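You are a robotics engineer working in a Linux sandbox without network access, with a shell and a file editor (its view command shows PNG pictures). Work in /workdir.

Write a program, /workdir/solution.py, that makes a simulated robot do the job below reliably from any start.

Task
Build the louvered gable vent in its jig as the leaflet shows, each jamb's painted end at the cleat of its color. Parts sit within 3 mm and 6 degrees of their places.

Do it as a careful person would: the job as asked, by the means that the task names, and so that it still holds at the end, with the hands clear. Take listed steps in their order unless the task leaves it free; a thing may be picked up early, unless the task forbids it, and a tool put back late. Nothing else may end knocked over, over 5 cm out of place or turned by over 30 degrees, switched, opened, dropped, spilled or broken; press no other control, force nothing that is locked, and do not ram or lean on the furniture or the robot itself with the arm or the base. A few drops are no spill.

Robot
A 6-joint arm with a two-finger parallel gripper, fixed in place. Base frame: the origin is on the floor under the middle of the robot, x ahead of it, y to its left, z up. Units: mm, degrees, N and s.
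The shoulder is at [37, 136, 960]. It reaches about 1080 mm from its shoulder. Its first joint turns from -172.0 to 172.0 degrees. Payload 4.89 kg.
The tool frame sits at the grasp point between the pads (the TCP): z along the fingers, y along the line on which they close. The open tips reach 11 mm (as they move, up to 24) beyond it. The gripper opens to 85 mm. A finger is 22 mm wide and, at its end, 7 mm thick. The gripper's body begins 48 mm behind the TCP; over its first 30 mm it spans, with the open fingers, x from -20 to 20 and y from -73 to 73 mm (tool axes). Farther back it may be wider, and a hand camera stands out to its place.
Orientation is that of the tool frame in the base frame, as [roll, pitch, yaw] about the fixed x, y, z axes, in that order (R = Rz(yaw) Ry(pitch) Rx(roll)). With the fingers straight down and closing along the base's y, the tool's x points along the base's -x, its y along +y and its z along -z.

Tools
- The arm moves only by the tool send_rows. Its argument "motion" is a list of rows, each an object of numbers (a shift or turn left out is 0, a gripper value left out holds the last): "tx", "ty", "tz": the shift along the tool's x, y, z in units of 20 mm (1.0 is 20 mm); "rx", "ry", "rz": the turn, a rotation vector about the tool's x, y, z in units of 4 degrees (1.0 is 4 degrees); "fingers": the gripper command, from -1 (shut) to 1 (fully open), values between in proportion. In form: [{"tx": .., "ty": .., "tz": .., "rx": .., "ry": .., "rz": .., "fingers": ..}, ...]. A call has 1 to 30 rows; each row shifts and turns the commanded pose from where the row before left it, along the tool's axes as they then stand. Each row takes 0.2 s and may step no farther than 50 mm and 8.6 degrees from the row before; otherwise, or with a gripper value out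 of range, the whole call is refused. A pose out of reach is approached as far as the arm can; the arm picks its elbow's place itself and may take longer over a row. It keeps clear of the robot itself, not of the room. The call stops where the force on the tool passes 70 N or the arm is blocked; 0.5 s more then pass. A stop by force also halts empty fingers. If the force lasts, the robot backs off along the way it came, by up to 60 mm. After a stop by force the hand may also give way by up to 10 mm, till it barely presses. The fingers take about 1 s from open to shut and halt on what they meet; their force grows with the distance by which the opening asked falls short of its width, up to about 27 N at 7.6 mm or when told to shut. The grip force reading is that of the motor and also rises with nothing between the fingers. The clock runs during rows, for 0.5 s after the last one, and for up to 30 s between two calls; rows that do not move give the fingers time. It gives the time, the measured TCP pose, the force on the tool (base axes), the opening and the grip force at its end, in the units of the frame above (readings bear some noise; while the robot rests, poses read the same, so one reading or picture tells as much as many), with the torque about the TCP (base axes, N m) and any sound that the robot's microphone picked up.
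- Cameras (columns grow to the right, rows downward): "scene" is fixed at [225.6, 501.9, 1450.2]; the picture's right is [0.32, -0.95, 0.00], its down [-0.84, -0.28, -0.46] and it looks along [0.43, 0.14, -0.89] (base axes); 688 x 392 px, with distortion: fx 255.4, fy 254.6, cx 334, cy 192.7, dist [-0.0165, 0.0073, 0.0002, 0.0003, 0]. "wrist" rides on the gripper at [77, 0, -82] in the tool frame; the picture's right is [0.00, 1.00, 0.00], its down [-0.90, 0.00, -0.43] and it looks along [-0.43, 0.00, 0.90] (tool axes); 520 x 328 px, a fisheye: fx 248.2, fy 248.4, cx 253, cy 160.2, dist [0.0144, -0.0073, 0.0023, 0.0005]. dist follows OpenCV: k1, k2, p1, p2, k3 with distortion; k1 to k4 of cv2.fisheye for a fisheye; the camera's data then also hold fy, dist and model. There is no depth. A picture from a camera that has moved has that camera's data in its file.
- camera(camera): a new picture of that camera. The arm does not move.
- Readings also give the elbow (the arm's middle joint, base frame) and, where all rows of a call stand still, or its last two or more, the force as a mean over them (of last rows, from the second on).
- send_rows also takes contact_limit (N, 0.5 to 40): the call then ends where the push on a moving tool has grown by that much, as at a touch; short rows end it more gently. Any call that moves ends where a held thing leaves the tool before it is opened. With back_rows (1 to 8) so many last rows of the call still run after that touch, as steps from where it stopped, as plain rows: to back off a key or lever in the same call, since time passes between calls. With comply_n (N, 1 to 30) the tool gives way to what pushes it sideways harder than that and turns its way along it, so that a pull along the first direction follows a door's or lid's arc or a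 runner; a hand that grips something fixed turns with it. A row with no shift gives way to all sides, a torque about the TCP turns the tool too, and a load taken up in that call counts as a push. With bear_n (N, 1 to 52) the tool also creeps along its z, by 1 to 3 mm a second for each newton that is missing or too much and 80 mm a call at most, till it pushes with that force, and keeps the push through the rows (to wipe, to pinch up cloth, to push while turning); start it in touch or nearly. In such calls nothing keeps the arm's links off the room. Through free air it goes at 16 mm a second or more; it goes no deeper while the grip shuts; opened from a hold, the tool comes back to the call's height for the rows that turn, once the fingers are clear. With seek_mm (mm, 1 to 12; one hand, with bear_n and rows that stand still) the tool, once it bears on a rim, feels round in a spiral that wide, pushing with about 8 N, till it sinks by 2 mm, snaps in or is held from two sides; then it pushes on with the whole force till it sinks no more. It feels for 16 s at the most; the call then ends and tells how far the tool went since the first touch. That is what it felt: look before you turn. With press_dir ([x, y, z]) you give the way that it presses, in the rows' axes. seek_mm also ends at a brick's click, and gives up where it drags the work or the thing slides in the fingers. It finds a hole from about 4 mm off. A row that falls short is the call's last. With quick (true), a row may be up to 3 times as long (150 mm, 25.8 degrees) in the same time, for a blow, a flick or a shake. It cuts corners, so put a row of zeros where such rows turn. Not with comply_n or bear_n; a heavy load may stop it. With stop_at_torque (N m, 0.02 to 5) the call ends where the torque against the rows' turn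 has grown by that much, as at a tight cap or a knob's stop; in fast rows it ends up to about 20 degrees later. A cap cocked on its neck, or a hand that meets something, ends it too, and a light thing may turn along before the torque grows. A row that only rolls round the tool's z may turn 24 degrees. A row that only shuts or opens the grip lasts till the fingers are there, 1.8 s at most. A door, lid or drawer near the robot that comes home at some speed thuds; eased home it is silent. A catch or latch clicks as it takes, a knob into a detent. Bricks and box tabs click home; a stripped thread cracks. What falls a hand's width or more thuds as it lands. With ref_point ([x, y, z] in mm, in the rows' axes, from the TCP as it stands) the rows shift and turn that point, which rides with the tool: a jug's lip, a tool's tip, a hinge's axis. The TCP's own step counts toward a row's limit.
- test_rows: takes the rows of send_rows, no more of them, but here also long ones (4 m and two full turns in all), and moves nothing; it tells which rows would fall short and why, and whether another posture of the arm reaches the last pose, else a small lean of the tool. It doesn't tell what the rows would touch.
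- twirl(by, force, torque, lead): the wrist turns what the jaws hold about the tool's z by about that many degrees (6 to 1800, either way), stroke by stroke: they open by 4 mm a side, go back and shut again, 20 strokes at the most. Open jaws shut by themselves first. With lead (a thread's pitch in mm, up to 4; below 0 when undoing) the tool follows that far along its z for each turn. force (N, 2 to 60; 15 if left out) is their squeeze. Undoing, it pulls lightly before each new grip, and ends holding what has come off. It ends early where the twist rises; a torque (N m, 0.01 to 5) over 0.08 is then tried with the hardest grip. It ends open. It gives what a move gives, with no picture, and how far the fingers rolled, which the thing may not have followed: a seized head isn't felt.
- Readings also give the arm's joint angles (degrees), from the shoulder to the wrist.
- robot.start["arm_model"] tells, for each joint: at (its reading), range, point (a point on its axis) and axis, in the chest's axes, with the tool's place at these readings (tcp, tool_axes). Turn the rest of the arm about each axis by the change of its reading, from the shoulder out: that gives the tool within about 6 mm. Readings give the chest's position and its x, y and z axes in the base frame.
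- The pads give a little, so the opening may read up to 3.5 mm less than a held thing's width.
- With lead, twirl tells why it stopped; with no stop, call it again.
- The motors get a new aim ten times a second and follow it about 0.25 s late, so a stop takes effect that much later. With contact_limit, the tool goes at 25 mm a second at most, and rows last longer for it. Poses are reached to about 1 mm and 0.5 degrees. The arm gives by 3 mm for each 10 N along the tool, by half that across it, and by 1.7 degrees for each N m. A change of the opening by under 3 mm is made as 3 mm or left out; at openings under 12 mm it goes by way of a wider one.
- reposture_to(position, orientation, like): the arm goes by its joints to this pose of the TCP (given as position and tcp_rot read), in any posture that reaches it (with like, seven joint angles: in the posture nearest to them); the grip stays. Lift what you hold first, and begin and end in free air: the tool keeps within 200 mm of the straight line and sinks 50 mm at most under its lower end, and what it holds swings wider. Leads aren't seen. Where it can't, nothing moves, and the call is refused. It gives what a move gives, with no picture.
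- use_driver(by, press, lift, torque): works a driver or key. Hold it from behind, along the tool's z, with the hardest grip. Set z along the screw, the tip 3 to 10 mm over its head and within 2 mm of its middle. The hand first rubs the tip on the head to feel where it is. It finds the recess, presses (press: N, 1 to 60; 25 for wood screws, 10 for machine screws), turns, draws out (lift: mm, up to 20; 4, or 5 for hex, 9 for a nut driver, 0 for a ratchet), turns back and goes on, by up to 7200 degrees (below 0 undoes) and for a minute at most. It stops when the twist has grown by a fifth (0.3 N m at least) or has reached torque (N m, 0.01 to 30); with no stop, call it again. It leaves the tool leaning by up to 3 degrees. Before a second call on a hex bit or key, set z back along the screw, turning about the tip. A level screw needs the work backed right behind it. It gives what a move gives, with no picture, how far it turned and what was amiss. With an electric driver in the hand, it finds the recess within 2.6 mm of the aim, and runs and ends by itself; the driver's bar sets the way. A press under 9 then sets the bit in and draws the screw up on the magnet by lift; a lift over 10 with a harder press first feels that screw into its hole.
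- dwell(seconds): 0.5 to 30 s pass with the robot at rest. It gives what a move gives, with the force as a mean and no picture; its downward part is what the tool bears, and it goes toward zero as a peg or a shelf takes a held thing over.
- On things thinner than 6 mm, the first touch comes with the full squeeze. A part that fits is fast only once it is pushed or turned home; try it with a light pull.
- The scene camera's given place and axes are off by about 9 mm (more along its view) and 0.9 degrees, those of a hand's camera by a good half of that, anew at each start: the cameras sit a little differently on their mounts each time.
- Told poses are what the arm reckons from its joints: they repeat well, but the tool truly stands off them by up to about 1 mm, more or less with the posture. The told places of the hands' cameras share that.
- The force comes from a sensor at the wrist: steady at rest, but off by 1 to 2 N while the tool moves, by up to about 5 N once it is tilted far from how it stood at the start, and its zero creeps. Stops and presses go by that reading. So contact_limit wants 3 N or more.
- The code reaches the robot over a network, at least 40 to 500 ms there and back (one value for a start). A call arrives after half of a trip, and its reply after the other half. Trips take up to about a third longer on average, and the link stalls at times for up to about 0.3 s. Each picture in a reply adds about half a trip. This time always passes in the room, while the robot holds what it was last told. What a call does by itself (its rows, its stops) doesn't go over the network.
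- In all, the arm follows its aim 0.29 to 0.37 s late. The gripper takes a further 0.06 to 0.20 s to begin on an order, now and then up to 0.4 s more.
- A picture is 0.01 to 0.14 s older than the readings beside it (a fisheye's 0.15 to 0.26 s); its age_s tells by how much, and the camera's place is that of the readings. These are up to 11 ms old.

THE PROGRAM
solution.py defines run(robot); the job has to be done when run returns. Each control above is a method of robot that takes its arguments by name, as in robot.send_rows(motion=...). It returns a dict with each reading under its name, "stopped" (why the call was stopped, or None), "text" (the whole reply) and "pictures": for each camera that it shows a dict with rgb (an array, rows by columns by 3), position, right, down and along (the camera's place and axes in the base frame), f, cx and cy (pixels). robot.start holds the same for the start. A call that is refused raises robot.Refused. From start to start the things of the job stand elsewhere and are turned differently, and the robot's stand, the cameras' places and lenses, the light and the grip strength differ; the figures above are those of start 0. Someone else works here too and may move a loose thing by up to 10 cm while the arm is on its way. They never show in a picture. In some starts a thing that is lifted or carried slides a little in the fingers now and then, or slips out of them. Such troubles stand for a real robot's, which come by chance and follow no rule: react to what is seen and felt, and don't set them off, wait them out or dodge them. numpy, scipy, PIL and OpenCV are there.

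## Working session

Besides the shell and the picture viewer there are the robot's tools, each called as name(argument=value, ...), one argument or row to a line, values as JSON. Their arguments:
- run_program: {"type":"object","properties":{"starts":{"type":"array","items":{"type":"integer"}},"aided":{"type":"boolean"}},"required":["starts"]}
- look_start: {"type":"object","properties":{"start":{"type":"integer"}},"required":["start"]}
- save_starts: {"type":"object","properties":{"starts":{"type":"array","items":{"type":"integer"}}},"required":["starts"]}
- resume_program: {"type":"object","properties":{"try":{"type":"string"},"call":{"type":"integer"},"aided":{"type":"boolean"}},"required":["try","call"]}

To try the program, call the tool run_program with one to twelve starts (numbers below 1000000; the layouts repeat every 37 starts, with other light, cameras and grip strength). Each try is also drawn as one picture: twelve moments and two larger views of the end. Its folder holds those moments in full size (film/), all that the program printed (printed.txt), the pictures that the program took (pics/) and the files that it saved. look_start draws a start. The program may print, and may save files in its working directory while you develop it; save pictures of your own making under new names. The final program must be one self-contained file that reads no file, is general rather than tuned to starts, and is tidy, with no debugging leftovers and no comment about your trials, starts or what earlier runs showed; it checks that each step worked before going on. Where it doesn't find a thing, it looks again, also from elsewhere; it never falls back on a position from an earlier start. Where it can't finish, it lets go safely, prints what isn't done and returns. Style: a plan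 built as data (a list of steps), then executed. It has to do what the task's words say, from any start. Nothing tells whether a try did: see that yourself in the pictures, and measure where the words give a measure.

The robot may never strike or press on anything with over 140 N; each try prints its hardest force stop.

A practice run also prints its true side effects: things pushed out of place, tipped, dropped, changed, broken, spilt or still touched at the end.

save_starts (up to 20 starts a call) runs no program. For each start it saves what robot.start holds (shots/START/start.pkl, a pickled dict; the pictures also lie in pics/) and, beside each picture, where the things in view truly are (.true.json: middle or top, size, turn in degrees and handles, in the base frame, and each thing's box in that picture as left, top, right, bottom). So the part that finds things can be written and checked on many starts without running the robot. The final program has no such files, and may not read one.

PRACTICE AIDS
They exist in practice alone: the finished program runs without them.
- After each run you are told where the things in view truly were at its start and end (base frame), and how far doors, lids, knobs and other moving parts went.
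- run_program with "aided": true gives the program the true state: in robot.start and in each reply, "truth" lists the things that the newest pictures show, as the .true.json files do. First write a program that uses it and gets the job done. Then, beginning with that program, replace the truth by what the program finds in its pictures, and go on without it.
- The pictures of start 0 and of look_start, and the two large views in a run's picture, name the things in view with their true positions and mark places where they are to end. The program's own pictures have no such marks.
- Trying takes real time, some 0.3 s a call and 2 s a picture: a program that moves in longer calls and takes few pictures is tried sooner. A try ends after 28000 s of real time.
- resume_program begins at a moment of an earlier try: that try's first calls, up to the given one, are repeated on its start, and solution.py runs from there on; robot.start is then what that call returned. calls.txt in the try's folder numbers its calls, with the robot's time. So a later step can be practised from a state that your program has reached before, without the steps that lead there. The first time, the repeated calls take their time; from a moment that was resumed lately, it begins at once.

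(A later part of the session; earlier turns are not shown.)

View /workdir/v/a.png

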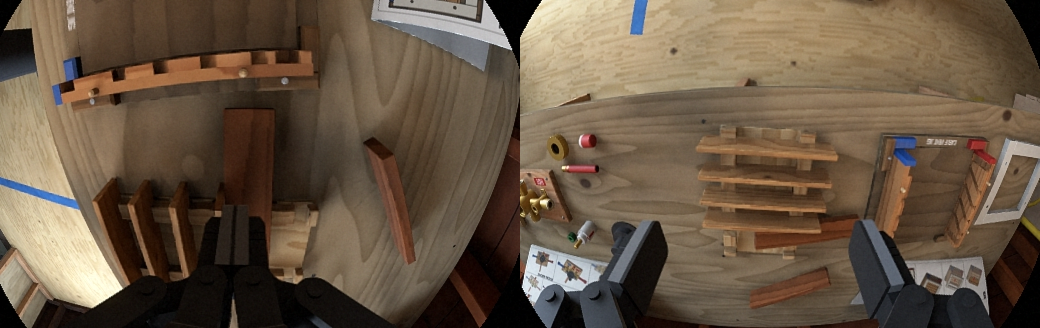

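```bash
cd /workdir && wc -l src/*.py && cat src/a_base.py src/b_vision.py
```

```text
  274 src/a_base.py
  201 src/b_vision.py
  146 src/c_arm.py
   85 src/d_find.py
  161 src/d_find2.py
  529 src/e_job.py
 1396 total
"""Builds the louvered gable vent in its jig.

Every part has an edge model that is fitted to pictures of the wrist camera, on the bench, in the
hand and in the jig. Lengths are in mm, angles in degrees, poses are 4 x 4 matrices.
"""
import collections
import itertools

import cv2
import numpy as np
from scipy.spatial import ConvexHull
from scipy.spatial.transform import Rotation

X, Y, Z = np.eye(3)


class Trouble(Exception):
    """A step did not go as planned."""


class Misplaced(Trouble):
    """A part is not where it was last seen."""


# ---------------------------------------------------------------- poses

def pose(shift=(0, 0, 0), turn=(0, 0, 0)):
    """The pose with this origin and this rotation vector."""
    t = np.eye(4)
    t[:3, :3] = Rotation.from_rotvec(np.radians(np.asarray(turn, float))).as_matrix()
    t[:3, 3] = shift
    return t


def turned(axis, angle):
    return pose(turn=axis * angle)


def inverse(t):
    return np.linalg.inv(t)


def carry(t, points):
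    return np.asarray(points, float) @ t[:3, :3].T + t[:3, 3]


def raised(t, height):
    return pose(Z * height) @ t


def gap_between(a, b):
    """Shift and rotation vector from pose a to pose b, in a's axes."""
    d = inverse(a) @ b
    return d[:3, 3], np.degrees(Rotation.from_matrix(d[:3, :3]).as_rotvec())


def blend(a, b, share):
    shift, turn = gap_between(a, b)
    return a @ pose(shift * share, turn * share)


def heading(t):
    return np.degrees(np.arctan2(t[1, 0], t[0, 0]))


def norm(v):
    return np.linalg.norm(v, axis=-1)


def unit(v):
    return v / np.maximum(norm(v), 1e-9)[..., None]


def wrapped(angle, period=360.0):
    return (angle + period / 2) % period - period / 2


def sin(angle):
    return np.sin(np.radians(angle))


def cos(angle):
    return np.cos(np.radians(angle))


def tan(angle):
    return np.tan(np.radians(angle))


# ---------------------------------------------------------------- shapes

def block(xs, ys, zs):
    return np.array(list(itertools.product(xs, ys, zs)), float)


def chamfered(xs, ys, zs, chamfer):
    inset = np.array([chamfer, -chamfer])
    return np.vstack([block(xs, ys, (zs[0], zs[1] - chamfer)),
                      block(np.sort(xs) + inset, np.sort(ys) + inset, zs[1:])])


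def ring(centre, radius, sides=8):
    angles = np.arange(sides + 1) * 360 / sides
    points = np.asarray(centre) + radius * np.stack([cos(angles), sin(angles), 0 * angles], 1)
    return list(zip(points[:-1], points[1:]))


def faces_of(solid):
    """The planes (outward normal, offset) that bound a convex solid."""
    planes = ConvexHull(solid).equations
    return planes[np.unique(planes.round(3) + 0.0, axis=0, return_index=True)[1]]


class Shape:
    """Convex solids and the short pieces of line that show on them: creases and marks."""

    PIECE = 12.0

    def __init__(self, solids, marks=(), plain=()):
        self.corners = np.vstack(list(solids) + list(plain))
        self.radius = norm(self.corners).max()
        hulls = [faces_of(s) for s in list(solids) + list(plain)]
        most = max(len(h) for h in hulls)
        self.planes = np.array([h[np.arange(most) % len(h)] for h in hulls])
        pieces = [p for mark in marks for p in self.split(*mark)]
        for solid, hull in zip(solids, hulls):
            on = np.abs(solid @ hull[:, :3].T + hull[:, 3]) < 1e-4
            for i, j in itertools.combinations(range(len(hull)), 2):
                ends = solid[on[:, i] & on[:, j]]
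                if len(ends) >= 2:
                    pieces += [p for p in self.split(ends[0], ends[-1]) if self.is_crease(*p)]
        self.pieces = np.array(pieces).reshape(-1, 2, 3)

    def split(self, a, b):
        points = np.linspace(a, b, int(np.ceil(norm(np.subtract(b, a)) / self.PIECE)) + 1)
        return list(zip(points[:-1], points[1:]))

    def holds(self, points, margin=0.0):
        depth = np.einsum('nk,spk->nsp', points, self.planes[..., :3]) + self.planes[..., 3]
        return (depth < margin).all(2).any(1)

    def is_crease(self, a, b):
        u, v = np.linalg.svd((b - a)[None])[2][1:]
        angles = np.arange(24)[:, None] * 15 + 7
        inside = self.holds((a + b) / 2 + 0.2 * (cos(angles) * u + sin(angles) * v))
        return 0 < inside.sum() < 24 and (inside == np.roll(inside, 12)).any()

    def hides(self, eye, points):
        """Which points (in the shape's axes) it hides from the eye."""
        rays = points - eye
        height = self.planes[..., :3] @ eye + self.planes[..., 3] + 0.02
        rate = np.einsum('nk,spk->nsp', rays, self.planes[..., :3])
        rate[np.abs(rate) < 1e-9] = 1e-9
        cut = -height / rate
        enter = np.where(rate < 0, cut, 0).max(2)
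        leave = np.where(rate > 0, cut, 1).min(2)
        return ((leave - enter) * norm(rays)[:, None] > 0.3).any(1)


# Parts: x along the length, y across, z up, the origin in the middle.
JAMB_SIZE = np.array([220.0, 18.0, 56.0])
RAIL_SIZE = np.array([201.0, 14.7, 50.0])
SLAT_SIZE = np.array([201.0, 8.0, 52.0])
FRAME_SIZE = np.array([248.0, 234.0, 15.0])
SIZES = {'red jamb': JAMB_SIZE, 'blue jamb': JAMB_SIZE, 'rail': RAIL_SIZE, 'slat': SLAT_SIZE, 'frame': FRAME_SIZE}
FRAME_BAR = 32.2
JAMB_X = 101.0                 # a jamb's middle from the jig's
RAIL_Y, RAIL_GROOVE = 92.0, (15.2, 17.6)       # the groove's width at its floor and at its top
MOUTHS_Y, MOUTH = (-36.4, -0.4, 35.6, 71.6), 11.0
LOUVER = 35.0                  # the slats' lean from upright, away from the painted ends
GROOVE_FLOOR = 6.0
DOWEL_Y, DOWEL_OUT, DOWEL_HEIGHT = 60.0, 4.5, 10.0
JIG_BOARD, JIG_PANEL, STAND_BOARD = 12.0, 6.0, 6.0
LEAFLET = (420.0, 152.0, 264.0)    # width, and how far back and how high its top edge lies


def bar_shape(size):
    return Shape([block(*[(-s / 2, s / 2) for s in size])])


def jamb_shape(side):
    """A jamb with its painted end at -x and its grooves towards side * y."""
    end, half, top = JAMB_SIZE / 2
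    floor = GROOVE_FLOOR - top
    run = (top - floor) * tan(LOUVER)
    walls = [(y + s * MOUTH / 2 - run, y + s * MOUTH / 2) for y in MOUTHS_Y for s in (-1, 1)]
    walls += [tuple(y + s * width / 2 for width in RAIL_GROOVE) for y in (-RAIL_Y, RAIL_Y) for s in (-1, 1)]
    walls = sorted(walls + [(-end, -end), (end, end)])
    front = (0, side * half)
    teeth = [np.vstack([block((a[0], b[0]), front, [floor]), block((a[1], b[1]), front, [top])])
             for a, b in zip(walls[::2], walls[1::2])]
    body = [block((-end, end), (0, -side * half), (-top, top)), block((-end, end), front, (-top, floor))]
    paint, back = walls[1][1], -side * half
    marks = [((paint, 0, top), (paint, back, top)), ((paint, back, top), (paint, back, -top))]
    dowel = block((-2.6, 2.6), (-2.6, 2.6), (0, DOWEL_HEIGHT))
    dowels = [dowel + (s * DOWEL_Y, -side * DOWEL_OUT, top) for s in (-1, 1)]
    return Shape(body + teeth, marks, dowels)


def frame_shape():
    x, y, z = FRAME_SIZE / 2
    inner_x, inner_y = x - FRAME_BAR, y - FRAME_BAR
    bars = [block((s * inner_x, s * x), (-y, y), (-z, z)) for s in (-1, 1)]
    bars += [block((-inner_x, inner_x), (s * inner_y, s * y), (-z, z)) for s in (-1, 1)]
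    holes = block((-1, 1), (-1, 1), [1]) * (JAMB_X + DOWEL_OUT, DOWEL_Y, z)
    return Shape(bars, [piece for hole in holes for piece in ring(hole, 3.6)])


def jig_shape():
    """The jig: x from the red cleat to the blue one, y away from them, the origin on its board."""
    solids = [block((-129, 129), (-129, 129), (-JIG_BOARD, 0)),
              chamfered((-91.5, 91.5), (-110.5, 110.5), (0, JIG_PANEL), 1.8)]
    marks = []
    for sx, sy in itertools.product((-1, 1), repeat=2):
        solids += [chamfered((sx * 110.5, sx * 128.5), (sy * 70, sy * 128.5), (0, 16), 3),
                   chamfered((sx * 70, sx * 114), (sy * 110.5, sy * 128.5), (0, 16), 3)]
        marks += ring((sx * 119, sy * 95.6, 17), 3.2)
    return Shape(solids, marks)


def leaflet_shape():
    width, back, height = LEAFLET
    sides = (-width / 2, width / 2)
    return Shape([np.vstack([block(sides, (0, back + 20), [0]), block(sides, (back, back + 20), [height])])])


def finger_reach(opening):
    """How far the finger tips stand out beyond the TCP."""
    return 24 - 57 * (1 - np.sqrt(1 - ((opening / 2 - 5) / 59) ** 2))


def hand_shape(opening):
    """The fingers and their links, somewhat larger than life, in the tool's axes."""
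    half, tip = opening / 2, finger_reach(opening)
    solids = []
    for s in (-1, 1):
        solids += [np.vstack([block((-12, 12), (s * (half - 1), s * (half + 9)), [tip + 1.5]),
                              block((-12, 12), (s * (half - 1), s * (half + 16)), [tip - 14, tip - 45])]),
                   np.vstack([block((-21, 21), (s * (half - 1), s * (half + 28)), [tip - 39]),
                              block((-21, 21), (0, s * 78), [-85])])]
    return Shape([], plain=solids)


def hand_points(opening):
    """Points on the outside of the fingers, and on the gripper's body, the camera and the wrist."""
    half, tip, across = opening / 2, finger_reach(opening), np.linspace(-1, 1, 7)
    finger = np.vstack([block(11 * across, (half, half + 7), [tip]),
                        block(11 * across, [half + 13], (tip - 12, tip - 24, tip - 36)),
                        block(20 * across, (half + 5, half + 16, half + 27), [tip - 48]),
                        block(20 * across, (25, half + 30), (-50, -75))])
    body = [block(20 * across, 18 * across, [-48]), block(38 * across, 36 * across, [-78]),
            block(78 + 23 * across, 24 * across, (-72, -105))]
    body += [np.array(ring(-Z * back, radius))[:, 0] for back, radius in ((130, 45), (180, 45), (230, 60), (290, 65))]
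    return np.vstack([finger, finger * (1, -1, 1)]), np.vstack(body)


SHAPES = {'red jamb': jamb_shape(-1), 'blue jamb': jamb_shape(1), 'rail': bar_shape(RAIL_SIZE),
          'slat': bar_shape(SLAT_SIZE), 'frame': frame_shape(), 'jig': jig_shape(), 'leaflet': leaflet_shape()}


class Thing:
    """A thing of some kind at a pose."""

    def __init__(self, kind, at):
        self.kind, self.at, self.shape = kind, at, SHAPES[kind]


def is_clear(points, things, margin):
    for thing in things:
        near = carry(inverse(thing.at), points)
        near = near[norm(near) < thing.shape.radius + 2 * margin]
        if len(near) and thing.shape.holds(near, margin).any():
            return False
    return True


# ---------------------------------------------------------------- pictures

class Picture:
    """One picture. `mount` is the camera's true pose in its told one."""

    def __init__(self, data, mount, tool=None, opening=None):
        self.data, self.mount, self.tool = data, mount, tool
        self.rgb = cv2.GaussianBlur(data['rgb'].astype(np.float32), (0, 0), 0.6)
        self.fisheye = data.get('model') == 'fisheye'
        self.told = pose(data['position'])
        self.told[:3, :3] = Rotation.from_matrix(np.stack([data[k] for k in ('right', 'down', 'along')], 1)).as_matrix()
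        self.hand = None if tool is None else hand_shape(opening)

    @property
    def camera(self):
        return self.told @ self.mount

    @property
    def eye(self):
        return self.camera[:3, 3]

    def lens(self, points):
        """Pixels of points given in the camera's axes."""
        x, y, z = np.moveaxis(points, -1, 0)
        k = self.data['dist']
        if self.fisheye:
            r = np.hypot(x, y) + 1e-9
            t = np.arctan2(r, z)
            scale = t * (1 + t * t * (k[0] + t * t * (k[1] + t * t * (k[2] + t * t * k[3])))) / r
            u, v = x * scale, y * scale
        else:
            a, b = (np.clip(c / np.maximum(z, 1e-3), -3, 3) for c in (x, y))
            r2 = a * a + b * b
            scale = 1 + r2 * (k[0] + r2 * (k[1] + r2 * k[4]))
            u = a * scale + 2 * k[2] * a * b + k[3] * (r2 + 2 * a * a)
            v = b * scale + 2 * k[3] * a * b + k[2] * (r2 + 2 * b * b)
        return np.stack([self.data['cx'] + self.data['f'] * u, self.data['cy'] + self.data['fy'] * v], -1)

    def pixels(self, points):
        return self.lens(carry(inverse(self.camera), points))

    def on_level(self, pixels, height):
        """Where the rays through these pixels meet a level plane (NaN if they pass above it)."""
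        flat = (np.asarray(pixels, float) - (self.data['cx'], self.data['cy'])) / (self.data['f'], self.data['fy'])
        wanted = flat.copy()
        for _ in range(5):
            radius = norm(flat)[..., None]
            rays = np.concatenate([unit(flat) * np.sin(radius), np.cos(radius)] if self.fisheye
                                  else [flat, np.ones_like(radius)], -1)
            flat += wanted - (self.lens(rays) - (self.data['cx'], self.data['cy'])) / (self.data['f'], self.data['fy'])
        rays = rays @ self.camera[:3, :3].T
        return self.eye + rays * (height - self.eye[2]) / np.where(rays[..., 2:] < -0.1, rays[..., 2:], np.nan)

    def shows(self, pixels, border=4):
        rows, columns = self.rgb.shape[:2]
        u, v = np.moveaxis(pixels, -1, 0)
        inside = (u > border) & (u < columns - 1 - border) & (v > border) & (v < rows - 1 - border)
        if self.fisheye:
            inside &= np.hypot(u - self.data['cx'], v - self.data['cy']) < 1.04 * self.data['f'] - border
        return inside

    def sample(self, pixels, image=None):
        flat = pixels.reshape(-1, pixels.shape[-2], 2).astype(np.float32)
        out = cv2.remap(self.rgb if image is None else image, flat[..., 0], flat[..., 1], cv2.INTER_LINEAR,
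                        borderMode=cv2.BORDER_REPLICATE)
        return out.reshape(pixels.shape[:-1] + out.shape[2:])

    def visible(self, points, things):
        """Which points lie in the picture and are hidden neither by the hand nor by the things."""
        seen = self.shows(self.pixels(points))
        screens = [(t.shape, t.at) for t in things] + ([(self.hand, self.tool)] if self.hand else [])
        for shape, at in screens:
            if seen.any():
                back = inverse(at)
                seen[seen] = ~shape.hides(carry(back, self.eye), carry(back, points[seen]))
        return seen


class Edges:
    """The visible pieces of a thing in a picture, and the colour steps found across each of them."""

    STEP = 0.5

    def __init__(self, picture, thing, others, reach):
        self.picture, self.thing = picture, thing
        pieces = thing.shape.pieces
        along = np.linspace(0.12, 0.88, 8)[:, None]
        points = carry(thing.at, pieces[:, :1] + along * (pieces[:, 1:] - pieces[:, :1]))
        screens = [thing] + [t for t in others if t is not thing]
        seen = picture.visible(points[:, [0, -1]].reshape(-1, 3), screens).reshape(-1, 2).all(1)
        pixels = picture.pixels(points)
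        seen &= norm(pixels[:, -1] - pixels[:, 0]) > 1.0
        pixels, self.index = pixels[seen], np.flatnonzero(seen)
        self.middle = pieces[seen].mean(1)
        self.count = len(pixels)
        if not self.count:
            return
        chord = pixels[:, -1] - pixels[:, 0]
        self.normal = unit(chord)[:, ::-1] * (1, -1)
        self.origin = picture.pixels(carry(thing.at, self.middle))
        across = np.arange(-reach - 1, reach + 1.01, self.STEP)
        spots = pixels[:, :, None] + across[:, None] * self.normal[:, None, None]
        profile = picture.sample(spots).mean(1)
        slope = norm(profile[:, 2:] - profile[:, :-2])
        left, peak, right = slope[:, :-2], slope[:, 1:-1], slope[:, 2:]
        is_step = (peak > left) & (peak >= right) & picture.shows(spots[:, 4, 2:-2], 1)
        self.strength = is_step * peak / (norm(profile[:, 2:-2]) + 60)
        bend = np.minimum(left - 2 * peak + right, -1e-9)
        self.offset = across[2:-2] + self.STEP * np.clip((left - right) / (2 * bend), -0.5, 0.5)
        self.weight = np.minimum(norm(chord) / 8, 1) * np.where(self.crowded(chord), 0.15, 1)

    def crowded(self, chord):
        """Which pieces have a parallel neighbour too near to be told from it."""
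        apart = self.origin[None] - self.origin[:, None]
        across = np.abs(np.einsum('ijk,ik->ij', apart, self.normal))
        along = np.abs(np.einsum('ijk,ik->ij', apart, unit(chord)))
        parallel = np.abs(self.normal @ self.normal.T) > 0.95
        return (parallel & (across > 0.2) & (across < 2.5) & (along < 0.6 * norm(chord)[:, None])).any(1)

    def match(self, spread):
        """For each piece: how far off the likeliest step lies (pixels), and its strength."""
        now = ((self.picture.pixels(carry(self.thing.at, self.middle)) - self.origin) * self.normal).sum(1)
        off = self.offset - now[:, None]
        best = (self.strength * np.exp(-0.5 * (off / spread) ** 2)).argmax(1)
        rows = np.arange(self.count)
        return off[rows, best], self.strength[rows, best]

    def slopes(self):
        """How the pieces move across the picture with the thing's pose and with the camera's."""
        to_camera = inverse(self.picture.camera) @ self.thing.at
        points = carry(to_camera, self.middle)
        lens = self.picture.lens
        rate = np.stack([((lens(points + 0.05 * e) - lens(points - 0.05 * e)) * self.normal).sum(1) * 10
                         for e in np.eye(3)], 1)
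        own = rate @ to_camera[:3, :3]
        return (np.hstack([own, np.radians(np.cross(self.middle, own))]),
                -np.hstack([rate, np.radians(np.cross(points, rate))]))


def fit(pictures, groups, others=(), reach=6.0, mount_slack=None, jitter=None):
    """Moves things till their edges lie on those of the pictures.

    A group is (things, slack): they move as one, and slack holds the likely error of the first
    one's pose along and about its own axes. A thing may be in several groups. With mount_slack the
    camera's mount is fitted too, with jitter a small error of each picture's pose.
    Returns the share of each thing's visible edges that was found, and their number.
    """
    things = list(dict.fromkeys(t for members, _ in groups for t in members))
    slacks = [slack for _, slack in groups]
    slacks += [mount_slack] * (mount_slack is not None) + [jitter] * (len(pictures) if jitter is not None else 0)
    stiffness = 1 / np.maximum(np.concatenate(slacks), 1e-4) ** 2
    moved = np.zeros(len(stiffness))
    told = [p.told for p in pictures]
    screens = list(dict.fromkeys([*things, *others]))
    for window, spreads in ((reach, reach * np.array([0.7, 0.5, 0.35, 0.25])), (3.0, (1.2, 1.0, 0.8, 0.8))):
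        edges = [e for e in (Edges(p, t, screens, window) for p in pictures for t in things) if e.count]
        for spread in spreads:
            normal, pull = np.diag(stiffness), -stiffness * moved
            for e in edges:
                off, strength = e.match(spread)
                weight = e.weight * strength ** 2 / (strength ** 2 + 0.04 ** 2) / (1 + (off / (0.5 * spread)) ** 2)
                of_thing, of_camera = e.slopes()
                rows = np.zeros((e.count, len(moved)))
                for k, (members, _) in enumerate(groups):
                    if e.thing in members:
                        local = inverse(members[0].at) @ e.thing.at
                        push = of_thing[:, :3] @ local[:3, :3].T
                        twist = of_thing[:, 3:] @ local[:3, :3].T + np.radians(np.cross(local[:3, 3], push))
                        rows[:, 6 * k:6 * k + 6] = np.hstack([push, twist])
                k = 6 * len(groups)
                if mount_slack is not None:
                    rows[:, k:k + 6] = of_camera
                    k += 6
                if jitter is not None:
                    k += 6 * pictures.index(e.picture)
                    rows[:, k:k + 6] = of_camera
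                weighted = rows.T * weight / (0.5 * spread) ** 2
                normal += weighted @ rows
                pull += weighted @ off
            step = np.linalg.solve(normal, pull)
            moved += step
            steps = iter(pose(s[:3], s[3:]) for s in step.reshape(-1, 6))
            for members, _ in groups:
                change = members[0].at @ next(steps) @ inverse(members[0].at)
                for thing in members:
                    thing.at = change @ thing.at
            if mount_slack is not None:
                pictures[0].mount[:] = pictures[0].mount @ next(steps)
            for picture, change in zip(pictures, steps):
                picture.told = picture.told @ change
    found = {t: [0.0, 0.0] for t in things}
    for e in edges:
        off, strength = e.match(0.8)
        found[e.thing][0] += (e.weight * (np.abs(off) < 0.9) * np.minimum(strength / 0.04, 1)).sum()
        found[e.thing][1] += e.weight.sum()
    fit.edges = edges; fit.moved = moved; fit.cov = np.linalg.inv(normal); fit.told = [p.told for p in pictures]  # DEV
    for picture, was in zip(pictures, told):
        picture.told = was
    return {t: (hit / max(total, 1e-9), total) for t, (hit, total) in found.items()}
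```

```bash
cd /workdir && cat src/c_arm.py src/d_find.py
```

```text
# ---------------------------------------------------------------- the arm

DOWN = turned(X, 180)          # fingers down, the camera on the +x side
FULL_OPENING = 85.0
ROLL_LIMIT = 172.0
CAMERA_IN_TOOL = np.array([78.0, 0.0, -82.0])


def tool_pose(reading):
    t = pose(reading['position'])
    t[:3, :3] = Rotation.from_euler('xyz', reading['tcp_rot'], degrees=True).as_matrix()
    return t


class Arm:
    """Moves the tool along straight ways and knows how far it reaches."""

    def __init__(self, robot):
        self.robot, self.reading = robot, robot.start
        self.command = self.at
        self.sag = np.zeros(3)     # by how much the tool falls short of its command hereabouts
        self.mount = np.eye(4)
        model = robot.start['arm_model']
        point, axis = np.array(model['point']) + robot.start['chest position'], np.array(model['axis'])
        tcp = np.add(model['tcp'], robot.start['chest position'])
        flat = point - np.outer(point @ axis[1], axis[1])
        self.hub = np.array([*point[0, :2], point[1, 2]])
        self.span = norm(flat[3] - flat[1]) + norm(flat[4] - flat[3])
        self.aside = (point[5] - point[0]) @ axis[1]
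        self.crank = abs((point[6] - point[5]) @ axis[5])
        self.hand_length = (tcp - point[5]) @ axis[6]

    @property
    def at(self):
        return tool_pose(self.reading)

    @property
    def aim(self):
        return pose(-self.sag) @ self.command

    @property
    def opening(self):
        return self.reading['finger_gap']

    @property
    def force(self):
        return np.array(self.reading['force'])

    def posture(self, tool):
        """Reach to spare (mm) and the last joint's angle at this pose of the tool."""
        x, z = tool[:3, 0], tool[:3, 2]
        wrist = tool[:3, 3] - self.hand_length * z - self.hub
        swing = np.arctan2(wrist[1], wrist[0]) - np.arcsin(min(1, self.aside / norm(wrist[:2])))
        across = np.array([-np.sin(swing), np.cos(swing), 0])
        crank = unit(np.cross(z, across))
        spare = self.span - norm(wrist - self.aside * across - self.crank * crank)
        return spare, np.degrees(np.arctan2(np.cross(x, crank) @ z, -x @ crank))

    def reaches(self, tool, spare=6.0):
        left, roll = self.posture(tool)
        return left >= spare and abs(roll) <= ROLL_LIMIT

    def inward(self, tool, distance):
        return pose(distance * unit((self.hub - tool[:3, 3]) * (1, 1, 0))) @ tool

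    def drawn_in(self, tool, spare=10.0):
        """The pose, shifted towards the robot till it is within reach."""
        while self.posture(tool)[0] < spare:
            tool = self.inward(tool, 4)
        return tool

    def way(self, start, end, step):
        """Poses from start to end. The tool swings about the upright, the way that its last joint allows."""
        swing = wrapped(heading(end @ turned(Z, 90)) - heading(start @ turned(Z, 90)))
        swing = swing + 360 * np.round((self.posture(start)[1] - self.posture(end)[1] - swing) / 360)
        shift = end[:3, 3] - start[:3, 3]
        tilt = gap_between(start, turned(Z, -swing) @ end)[1]
        count = int(max(np.ceil(norm(shift) / step), np.ceil(np.hypot(swing, norm(tilt)) / min(7.0, step / 2)), 1))
        poses = []
        for share in np.arange(1, count + 1) / count:
            t = turned(Z, swing * share) @ start @ pose(turn=tilt * share)
            t[:3, 3] = start[:3, 3] + shift * share
            poses.append(t)
        return poses

    def send(self, poses, openings=None, rest=0, **limits):
        """Runs through the poses, a row each. With a contact_limit it returns whether it touched something."""
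        commands = [pose(self.sag) @ p for p in list(poses) + [poses[-1]] * rest]
        for first in range(0, len(commands), 30):
            line = [self.command] + commands[first:first + 30]
            rows = []
            for i, (before, after) in enumerate(zip(line, line[1:]), first):
                shift, turn = gap_between(before, after)
                rows.append(dict(zip(('tx', 'ty', 'tz', 'rx', 'ry', 'rz'), map(float, [*shift / 20, *turn / 4]))))
                if openings is not None:
                    opening = openings[min(i, len(openings) - 1)]
                    rows[-1]['fingers'] = float(np.clip(2 * opening / FULL_OPENING - 1, -1, 1))
            try:
                self.reading = self.robot.send_rows(motion=rows, **limits)
            except self.robot.Refused as refusal:
                raise Trouble(f'a move was refused ({refusal})') from refusal
            self.command, why = line[-1], self.reading['stopped']
            if why and "on the row's line" in why:
                passed = [blend(a, b, share) for a, b in zip(line, line[1:]) for share in np.linspace(0, 1, 21)]
                tcp = self.at[:3, 3]
                self.command = min(passed, key=lambda t: norm(t[:3, 3] - tcp))
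            elif why:
                self.command = self.at
            if why:
                if 'contact_limit' not in limits or 'as much as was asked' not in why:
                    raise Trouble(f'the arm {why}')
                return True
        return False

    def move(self, *targets, step=35.0, opening=None, rest=1, **limits):
        poses, start = [], self.aim
        for target in targets:
            poses += self.way(start, target, step)
            start = target
        return self.send(poses, None if opening is None else [opening], rest, **limits)

    def press(self, target, force, step=2.5):
        """Goes for the target till something firm stops the tool. Returns how far short of it the tool stays."""
        way = unit((target - self.aim)[:3, 3])
        for _ in range(15):
            before = self.at
            if not self.move(target, step=step, contact_limit=force) or (self.at - before)[:3, 3] @ way < 0.7:
                break
            note('    touch', (target - self.at)[:3, 3] @ way, self.reading['force'])  # DEV
        return (target - self.at)[:3, 3] @ way

    def learn_sag(self, share=0.8):
        """Call it at rest in free air: later moves make up for what the tool misses its aim by."""
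        self.sag = self.sag + share * (self.aim - self.at)[:3, 3]
        self.command = self.command @ pose(turn=0.5 * share * gap_between(self.aim, self.at)[1])

    def grip(self, opening):
        self.send([self.aim], [opening], rest=1)

    def look(self, camera='wrist'):
        data = self.robot.camera(camera=camera)['pictures'][camera]
        if camera == 'wrist':
            return Picture(data, self.mount, self.at, self.opening)
        return Picture(data, np.eye(4))


# ---------------------------------------------------------------- finding things

def colours(picture, points):
    """Logarithms of the colours that show at these points."""
    return np.log(picture.sample(picture.pixels(points)) + 8)


class Chart:
    """A level area, seen from above: the edges and the redness on which the pictures agree at a height."""

    CELL = 2.0

    def __init__(self, pictures, centre, half_size):
        self.pictures, self.centre, self.layers = pictures, centre, {}
        xs, ys = (np.arange(-h, h + 1, self.CELL) for h in half_size)
        self.cells = np.stack([*np.meshgrid(xs, ys), np.zeros((len(ys), len(xs)))], -1)

    def layer(self, height):
        """Per cell: edge strength times the cosine and sine of twice its direction, and redness."""
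        height = round(height)
        if height not in self.layers:
            points = carry(self.centre, self.cells)
            points[..., 2] = height
            total, weights = 0.0, 0.25
            for picture in self.pictures:
                sparse = points[::4, ::4]
                seen = picture.visible(sparse.reshape(-1, 3), []).reshape(sparse.shape[:2])
                if seen.sum() < 20:
                    continue
                steep = unit(picture.eye - sparse)[..., 2]
                weight = cv2.erode((seen * steep ** 4).astype(np.float32), np.ones((3, 3)))
                weight = cv2.resize(weight, points.shape[1::-1])[..., None]
                colour = colours(picture, points)
                gx, gy = (cv2.Sobel(colour, -1, *order, scale=0.125) for order in ((1, 0), (0, 1)))
                edge = np.stack([(gx * gx - gy * gy).sum(2), (2 * gx * gy).sum(2)], -1)
                edge /= 0.5 * (norm(edge) + cv2.GaussianBlur(norm(edge), (0, 0), 1.5))[..., None] + 0.07 ** 2
                edge -= 0.7 * cv2.GaussianBlur(edge, (0, 0), 3)
                red = colour[..., 0] - colour[..., 1]
                red = np.clip((red - np.median(red[::4, ::4][seen])) / 0.15, -1, 1)
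                total, weights = total + weight * np.dstack([edge, red]), weights + weight
            self.layers[height] = (total / weights + np.zeros(points.shape)).astype(np.float32)
        return self.layers[height]

    def stencil(self, shape, lie, outline, redness):
        """Weights that pick out of a layer these level pieces of line and the face between them."""
        reach = int(norm(outline[..., :2]).max() / self.CELL) + 3
        span = np.arange(-reach, reach + 1) * self.CELL
        cells = block(span, span, [outline[0, 0, 2] - 0.5])[:, [1, 0, 2]]
        stencil = np.zeros((len(cells), 3))
        for a, b in outline[..., :2]:
            along = unit(b - a)
            normal, apart = along[::-1] * (-1, 1), cells[:, :2] - (a + b) / 2
            line = np.maximum(1 - np.abs(apart @ normal) / self.CELL, 0) * (np.abs(apart @ along) <= norm(b - a) / 2)
            stencil[:, :2] += np.outer(line, (normal[0] ** 2 - normal[1] ** 2, 2 * normal[0] * normal[1]))
        stencil /= norm(stencil).sum()
        face = shape.holds(carry(inverse(lie), cells))
        stencil[:, 2] = redness * face / max(face.sum(), 1)
        return stencil.reshape(len(span), len(span), 3).astype(np.float32)

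    def search(self, shape, lie, headings, redness=0.0, count=6, levels=1):
        """The likeliest poses of a shape that lies so (a pose above the origin), best first."""
        pieces = carry(lie, shape.pieces)
        pieces = pieces[np.abs(pieces[:, 0, 2] - pieces[:, 1, 2]) < 0.1]
        heights = pieces[:, 0, 2].round(1)
        stencils = {h: self.stencil(shape, lie, pieces[heights == h], redness) for h in np.unique(heights)[-levels:]}
        best, best_heading = np.full(self.cells.shape[:2], -9.0), np.zeros(self.cells.shape[:2])
        for angle in headings:
            score = 0
            for height, stencil in stencils.items():
                swing = cv2.getRotationMatrix2D((len(stencil) // 2,) * 2, -float(angle), 1)
                swung = cv2.warpAffine(stencil, swing, stencil.shape[:2]) @ turned(Z, 2 * angle)[:3, :3].T
                score += sum(cv2.filter2D(self.layer(height)[..., k], -1, swung[..., k], borderType=cv2.BORDER_CONSTANT)
                             for k in range(3))
            best_heading[score > best] = angle
            best = np.maximum(best, score)
        peaks = np.argwhere(best == cv2.dilate(best, np.ones((7, 7))))
        found = []
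        for cell in sorted(map(tuple, peaks), key=lambda c: -best[c])[:20 * count]:
            at = self.centre @ pose(self.cells[cell], Z * best_heading[cell])
            at[2, 3] = 0
            if all(norm(gap_between(other, at)[0] * (1 / 12, 1, 1)) > 6 for _, other in found):
                found.append((best[cell], at))
        return [(score, at @ lie) for score, at in found[:count]]
```

```bash
cd /workdir && cat src/d_find2.py; cat build.py x_dev.py x_t.py
```

```text
BENCH = 740.0
CLEATS_APART, CLEATS_Y = 181.0, -120.0
STAND_PITCH = 45.7
FEET = {'red jamb': [0], 'blue jamb': [0], 'rail': [0, STAND_BOARD], 'slat': [STAND_BOARD]}
SEEN, FRAME_SEEN = 0.55, 0.75  # the share of a part's edges that has to show
ON_BENCH = [5, 5, 0.6, 0.5, 0.15, 3]
MOUNT_SLACK, JITTER = [6, 6, 8, 0.8, 0.8, 0.8], [0.4, 0.4, 0.4, 0.07, 0.07, 0.07]


def find_jig(picture):
    """The jig's rough pose, from its red and its blue cleat and the white lettering between them, or None."""
    red, green, blue = np.moveaxis(picture.data['rgb'] + 6.0, -1, 0)

    def patches(mask):
        _, _, sizes, centres = cv2.connectedComponentsWithStats(mask.astype(np.uint8))
        return picture.on_level(centres[1:][sizes[1:, 4] > 8], BENCH + JIG_BOARD + 12)

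    best, found = 1.15, None
    for a, b in itertools.product(patches((red > 1.9 * green) & (green < 1.2 * blue) & (red > 50)),
                                  patches((blue > 1.35 * red) & (blue > 35))):
        if abs(norm(b - a) - CLEATS_APART) < 18:
            at = pose((a + b) / 2, Z * np.degrees(np.arctan2(*(b - a)[1::-1]))) @ pose((0, -CLEATS_Y, -12))
            lines = carry(at, block(CLEATS_Y + np.array([-3, 0, 3, -15, 15]), np.linspace(-35, 35, 30), [0])[:, [1, 0, 2]])
            white = picture.sample(picture.pixels(lines)).min(1).reshape(5, -1).mean(1) + 1
            if white[:3].max() / white[3:].max() > best:
                best, found = white[:3].max() / white[3:].max(), at
    return found


def find_leaflet(pictures, jig):
    """The pose behind the jig at which the leaflet's white rim shows best, and how well it does."""
    width, back, height = LEAFLET
    slope = np.array([0, back, height])
    shares = np.linspace(0, 1, 14)[1:-1, None]

    def rim(inset):
        foot, side = unit(slope) * inset, X * (width / 2 - inset)
        across = (shares - 0.5) * width * X
        return np.vstack([across + foot, across + slope - foot, shares * slope + side, shares * slope - side])

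    feet = block(np.arange(-300, 301, 6), np.arange(120, 361, 6), [-JIG_BOARD])
    whites = [np.log(p.rgb.min(2) + 15) for p in pictures]
    found = []
    for angle in range(-24, 25, 2):
        total, count = 0, 10
        for picture, white in zip(pictures, whites):
            inner, outer = (picture.pixels(carry(jig, feet[:, None] + carry(turned(Z, angle), rim(d)))) for d in (6, -6))
            step = picture.sample(inner, white) - picture.sample(outer, white)
            total, count = total + (np.clip(step, -0.6, 0.6) * picture.shows(outer)).sum(1), count + picture.shows(outer).sum(1)
        score = total / count
        found.append((score.max(), jig @ pose(feet[score.argmax()], Z * angle)))
    return max(found, key=lambda f: f[0])


def paint_of(jamb, pictures, others):
    """'red' or 'blue' if the jamb's painted end differs so from its bare one, else None."""
    end, half, top = JAMB_SIZE / 2
    spots = np.vstack([block((2.5 - end, 6 - end), (-5, 0, 5), [top]), block([-end], (-5, 0, 5), (0, 10, 20)),
                       block((2.5 - end, 6 - end), (-half, half), (0, 10, 20))])
    tints = []
    for points in (carry(jamb.at, spots), carry(jamb.at, spots * (-0.85, 1, 1))):
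        seen = np.vstack([colours(p, points)[p.visible(points, [jamb, *others])] for p in pictures])
        if len(seen) < 4:
            return None
        tints.append(np.median(seen - seen.mean(1, keepdims=True), 0))
    red, green, blue = tints[0] - tints[1]
    return 'blue' if blue - red > 0.6 else 'red' if red + blue - 2 * green > 0.3 else None


def end_shows(picture, bar):
    """Whether the end of a gripped bar lies where it should, as far as the picture tells."""
    length, width, height = SIZES[bar.kind]
    along = np.sign(picture.tool[:3, 0] @ bar.at[:3, 0]) * (length / 2 + np.arange(-4, 4.1, 0.5))
    across = {'red jamb': 4.7, 'blue jamb': -4.7}.get(bar.kind, 0) + np.linspace(-2.3, 2.3, 5)
    strip = carry(bar.at, block(along, across, [height / 2])).reshape(len(along), -1, 3)
    colour = colours(picture, strip).mean(1)
    note('   end', norm(colour[6:] - colour[:-6]).max(), picture.shows(picture.pixels(strip), 1).all())  # DEV
    return norm(colour[6:] - colour[:-6]).max() > 0.2 or not picture.shows(picture.pixels(strip), 1).all()


def cross_bars_show(picture, frame):
    """Whether those edges of a gripped frame that run across the gripped bar lie where they should."""
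    edges = Edges(picture, frame, [], 4)
    pieces = carry(inverse(picture.tool) @ frame.at, frame.shape.pieces[edges.index])
    across = np.abs(unit(pieces[:, 1] - pieces[:, 0])[:, 1]) > 0.95
    off, strength = edges.match(2.0)
    return ((np.abs(off) < 3) * np.minimum(strength / 0.08, 1))[across].sum() >= 0.68 * across.sum()


def nearest(pictures, thing, count=5):
    """The pictures that show the most of a thing."""
    points = carry(thing.at, thing.shape.pieces[::3, 0])
    worth = [p.visible(points, []).mean() / norm(p.eye - thing.at[:3, 3]) ** 2 for p in pictures]
    return [pictures[i] for i in np.argsort(worth)[::-1][:count]]


def overlap(a, b):
    middles = a.shape.pieces.mean(1) * 0.9
    return not is_clear(carry(a.at, middles), [b], 0.5)


def find_frame(pictures, level, slack=(8, 8, 0.3, 0.05, 0.05, 3), mount_slack=None):
    """The face frame, lying at about this level, or None. The camera's mount may be fitted along with it."""
    lie = pose(Z * (level + FRAME_SIZE[2] / 2))
    was = pictures[0].mount.copy()
    for picture in pictures:
        centre = pose(picture.on_level((picture.data['cx'], picture.data['cy']), level))
        score, at = Chart([picture], centre, (300, 300)).search(SHAPES['frame'], lie, range(0, 180, 2), -0.3, count=1)[0]
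        for quarter in (0, 90) if score > 0.25 else ():
            frame = Thing('frame', at @ turned(Z, quarter))
            near = nearest(pictures, frame)
            for reach in (16, 10, 6, 4):
                share, count = fit(near, [([frame], slack)], (), reach, mount_slack, JITTER)[frame]
            if share > FRAME_SEEN and count > 100:
                return frame
            pictures[0].mount[:] = was
    return None


def standing(bar, bench):
    """The bar's pose, set upright on the bench or in the stand, whichever is nearer."""
    half = SIZES[bar.kind][2] / 2
    foot = min(FEET[bar.kind], key=lambda f: abs(bench + f + half - bar.at[2, 3]))
    return pose((*bar.at[:2, 3], bench + foot + half), Z * heading(bar.at))


def find_bars(pictures, jig, kinds, known, hints=()):
    """As many of these bars as can be seen standing on the bench or in the stand. Hints are tried too."""
    chart = Chart(pictures, jig @ pose((70, 50, 0)), (590, 420))
    bench, wanted, found = jig[2, 3] - JIG_BOARD, list(kinds), []
    shares = dict.fromkeys(hints)
    for kind in dict.fromkeys(kinds):
        for foot in FEET[kind]:
            lie = pose(Z * (bench + foot + SIZES[kind][2] / 2))
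            headings = range(0, 360 if 'jamb' in kind else 180, 2)
            for _, at in chart.search(SHAPES[kind], lie, headings, 0.12, count=5 + 2 * kinds.count(kind)):
                shares[Thing(kind, at)] = None

    def rate(bar):
        near = nearest(pictures, bar)
        for reach in (6, 3):
            share, count = fit(near, [([bar], ON_BENCH)], known + found, reach)[bar]
        painted = 'jamb' not in bar.kind or paint_of(bar, near, known + found) == bar.kind.split()[0]
        return share * (count > 40 and painted and not any(overlap(bar, t) for t in known + found))

    while wanted:
        shares = {bar: rate(bar) if share is None else share for bar, share in shares.items() if bar.kind in wanted}
        best = max(shares, key=shares.get, default=None)
        if best is None or shares[best] < SEEN:
            break
        best.at = standing(best, bench)
        found.append(best)
        wanted.remove(best.kind)
        shares = {bar: None if norm(bar.at[:3, 3] - best.at[:3, 3]) < 110 else share
                  for bar, share in shares.items() if share > 0.45 and bar is not best and not overlap(bar, best)}
        if best.at[2, 3] - SIZES[best.kind][2] / 2 > bench + 1:
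            for kind, side in itertools.product(('slat', 'rail'), (-1, 1)):
                shares[Thing(kind, best.at @ pose(Y * side * STAND_PITCH))] = None
    return found
import sys,glob,base64
src=''.join(open(f).read() for f in sorted(glob.glob('/workdir/src/*.py')))
if len(sys.argv)>1:
    for f in sys.argv[1:]:
        if f.endswith('.pkl'): src+='\n\nBLOB=%r\n'%base64.b64encode(open(f,'rb').read())
        else: src+='\n\n'+open(f).read()
else:
    src=''.join(l for l in src.splitlines(True) if '# DEV' not in l)
open('/workdir/solution.py','w').write(src)
import pickle, time, base64, zlib
np.set_printoptions(precision=2,suppress=True,linewidth=200)
def _f(a):
    if isinstance(a,(tuple,list,np.ndarray)): return '('+' '.join(_f(b) for b in a)+')'
    if isinstance(a,(float,np.floating)): return '%.2f'%a if abs(a)<10 else '%.1f'%a
    return str(a)
NOTES=None
def note(*a): print(*[_f(b) for b in a],file=NOTES,flush=True)
class Rec:
    def __init__(s,r): s.r=r; s.start=r.start; s.Refused=r.Refused; s.log=[('start',{},r.start)]
    def __getattr__(s,n):
        def f(**k):
            o=getattr(s.r,n)(**k); s.log.append((n,k,o)); return o
        return f
    def save(s): pickle.dump(s.log,open('log.pkl','wb'))
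def from_truth(t):
    n=t['name']; c=np.array(t['centre'],float); z0=t['foot_top_z'][0]
    if 'jamb' in n: return Thing(n.split()[0]+' jamb',pose((*c[:2],z0+28),Z*(t['yaw']+90)))
    k={'louver slat':'slat','thick frame rail':'rail','face frame':'frame'}.get(n)
    if k: return Thing(k,pose((*c[:2],z0+{'slat':26,'rail':25,'frame':7.5}[k]),Z*t['yaw']))
REC=None
def call(): return '#%d'%(len(REC.log)-1) if REC else ''
def true_gap(thing):
    tr=[o['truth'] for _,_,o in REC.log if o.get('truth')] if REC else []
    if not tr: return ''
    tr=tr[-1]; tr=tr['things'] if isinstance(tr,dict) else tr
    t=min(tr,key=lambda t:norm(np.array(t['centre'])-thing.at[:3,3]))
    c=np.array(t['centre'])-thing.at[:3,3]-Z*5*('jamb' in t['name'])
    return 'TRUE '+_f(thing.at[:3,:3].T@c)+' tilt %s'%t.get('tilt')
def _enc(v):
    if isinstance(v,Thing): return ('T',v.kind,v.at)
    if isinstance(v,Grasp): return ('G',v.tool,v.width,v.askew,v.cost)
    if isinstance(v,(list,tuple)): return [_enc(x) for x in v]
    return v
def _dec(v):
    if isinstance(v,tuple): return Thing(*v[1:]) if v[0]=='T' else Grasp(*v[1:])
    return [_dec(x) for x in v] if isinstance(v,list) else v
def snap(job,name):
    d={k:_enc(v) for k,v in job.__dict__.items() if k!='arm'}; d['arm']={k:v for k,v in job.arm.__dict__.items() if k not in('robot','reading')}
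    pickle.dump(d,open('snap_%s.pkl'%name,'wb'))
def restore(robot,blob):
    d=pickle.loads(base64.b64decode(blob))
    job=Job.__new__(Job); arm=job.arm=Arm.__new__(Arm); arm.__dict__.update(d.pop('arm')); arm.robot=robot
    job.__dict__.update({k:_dec(v) for k,v in d.items()})
    arm.reading=robot.dwell(seconds=.5)
    return job
run_job=run
def run(robot):
    global REC,NOTES
    NOTES=open('notes.txt','w')
    robot=REC=Rec(robot)
    try: run_job(robot)
    finally: robot.save()
```

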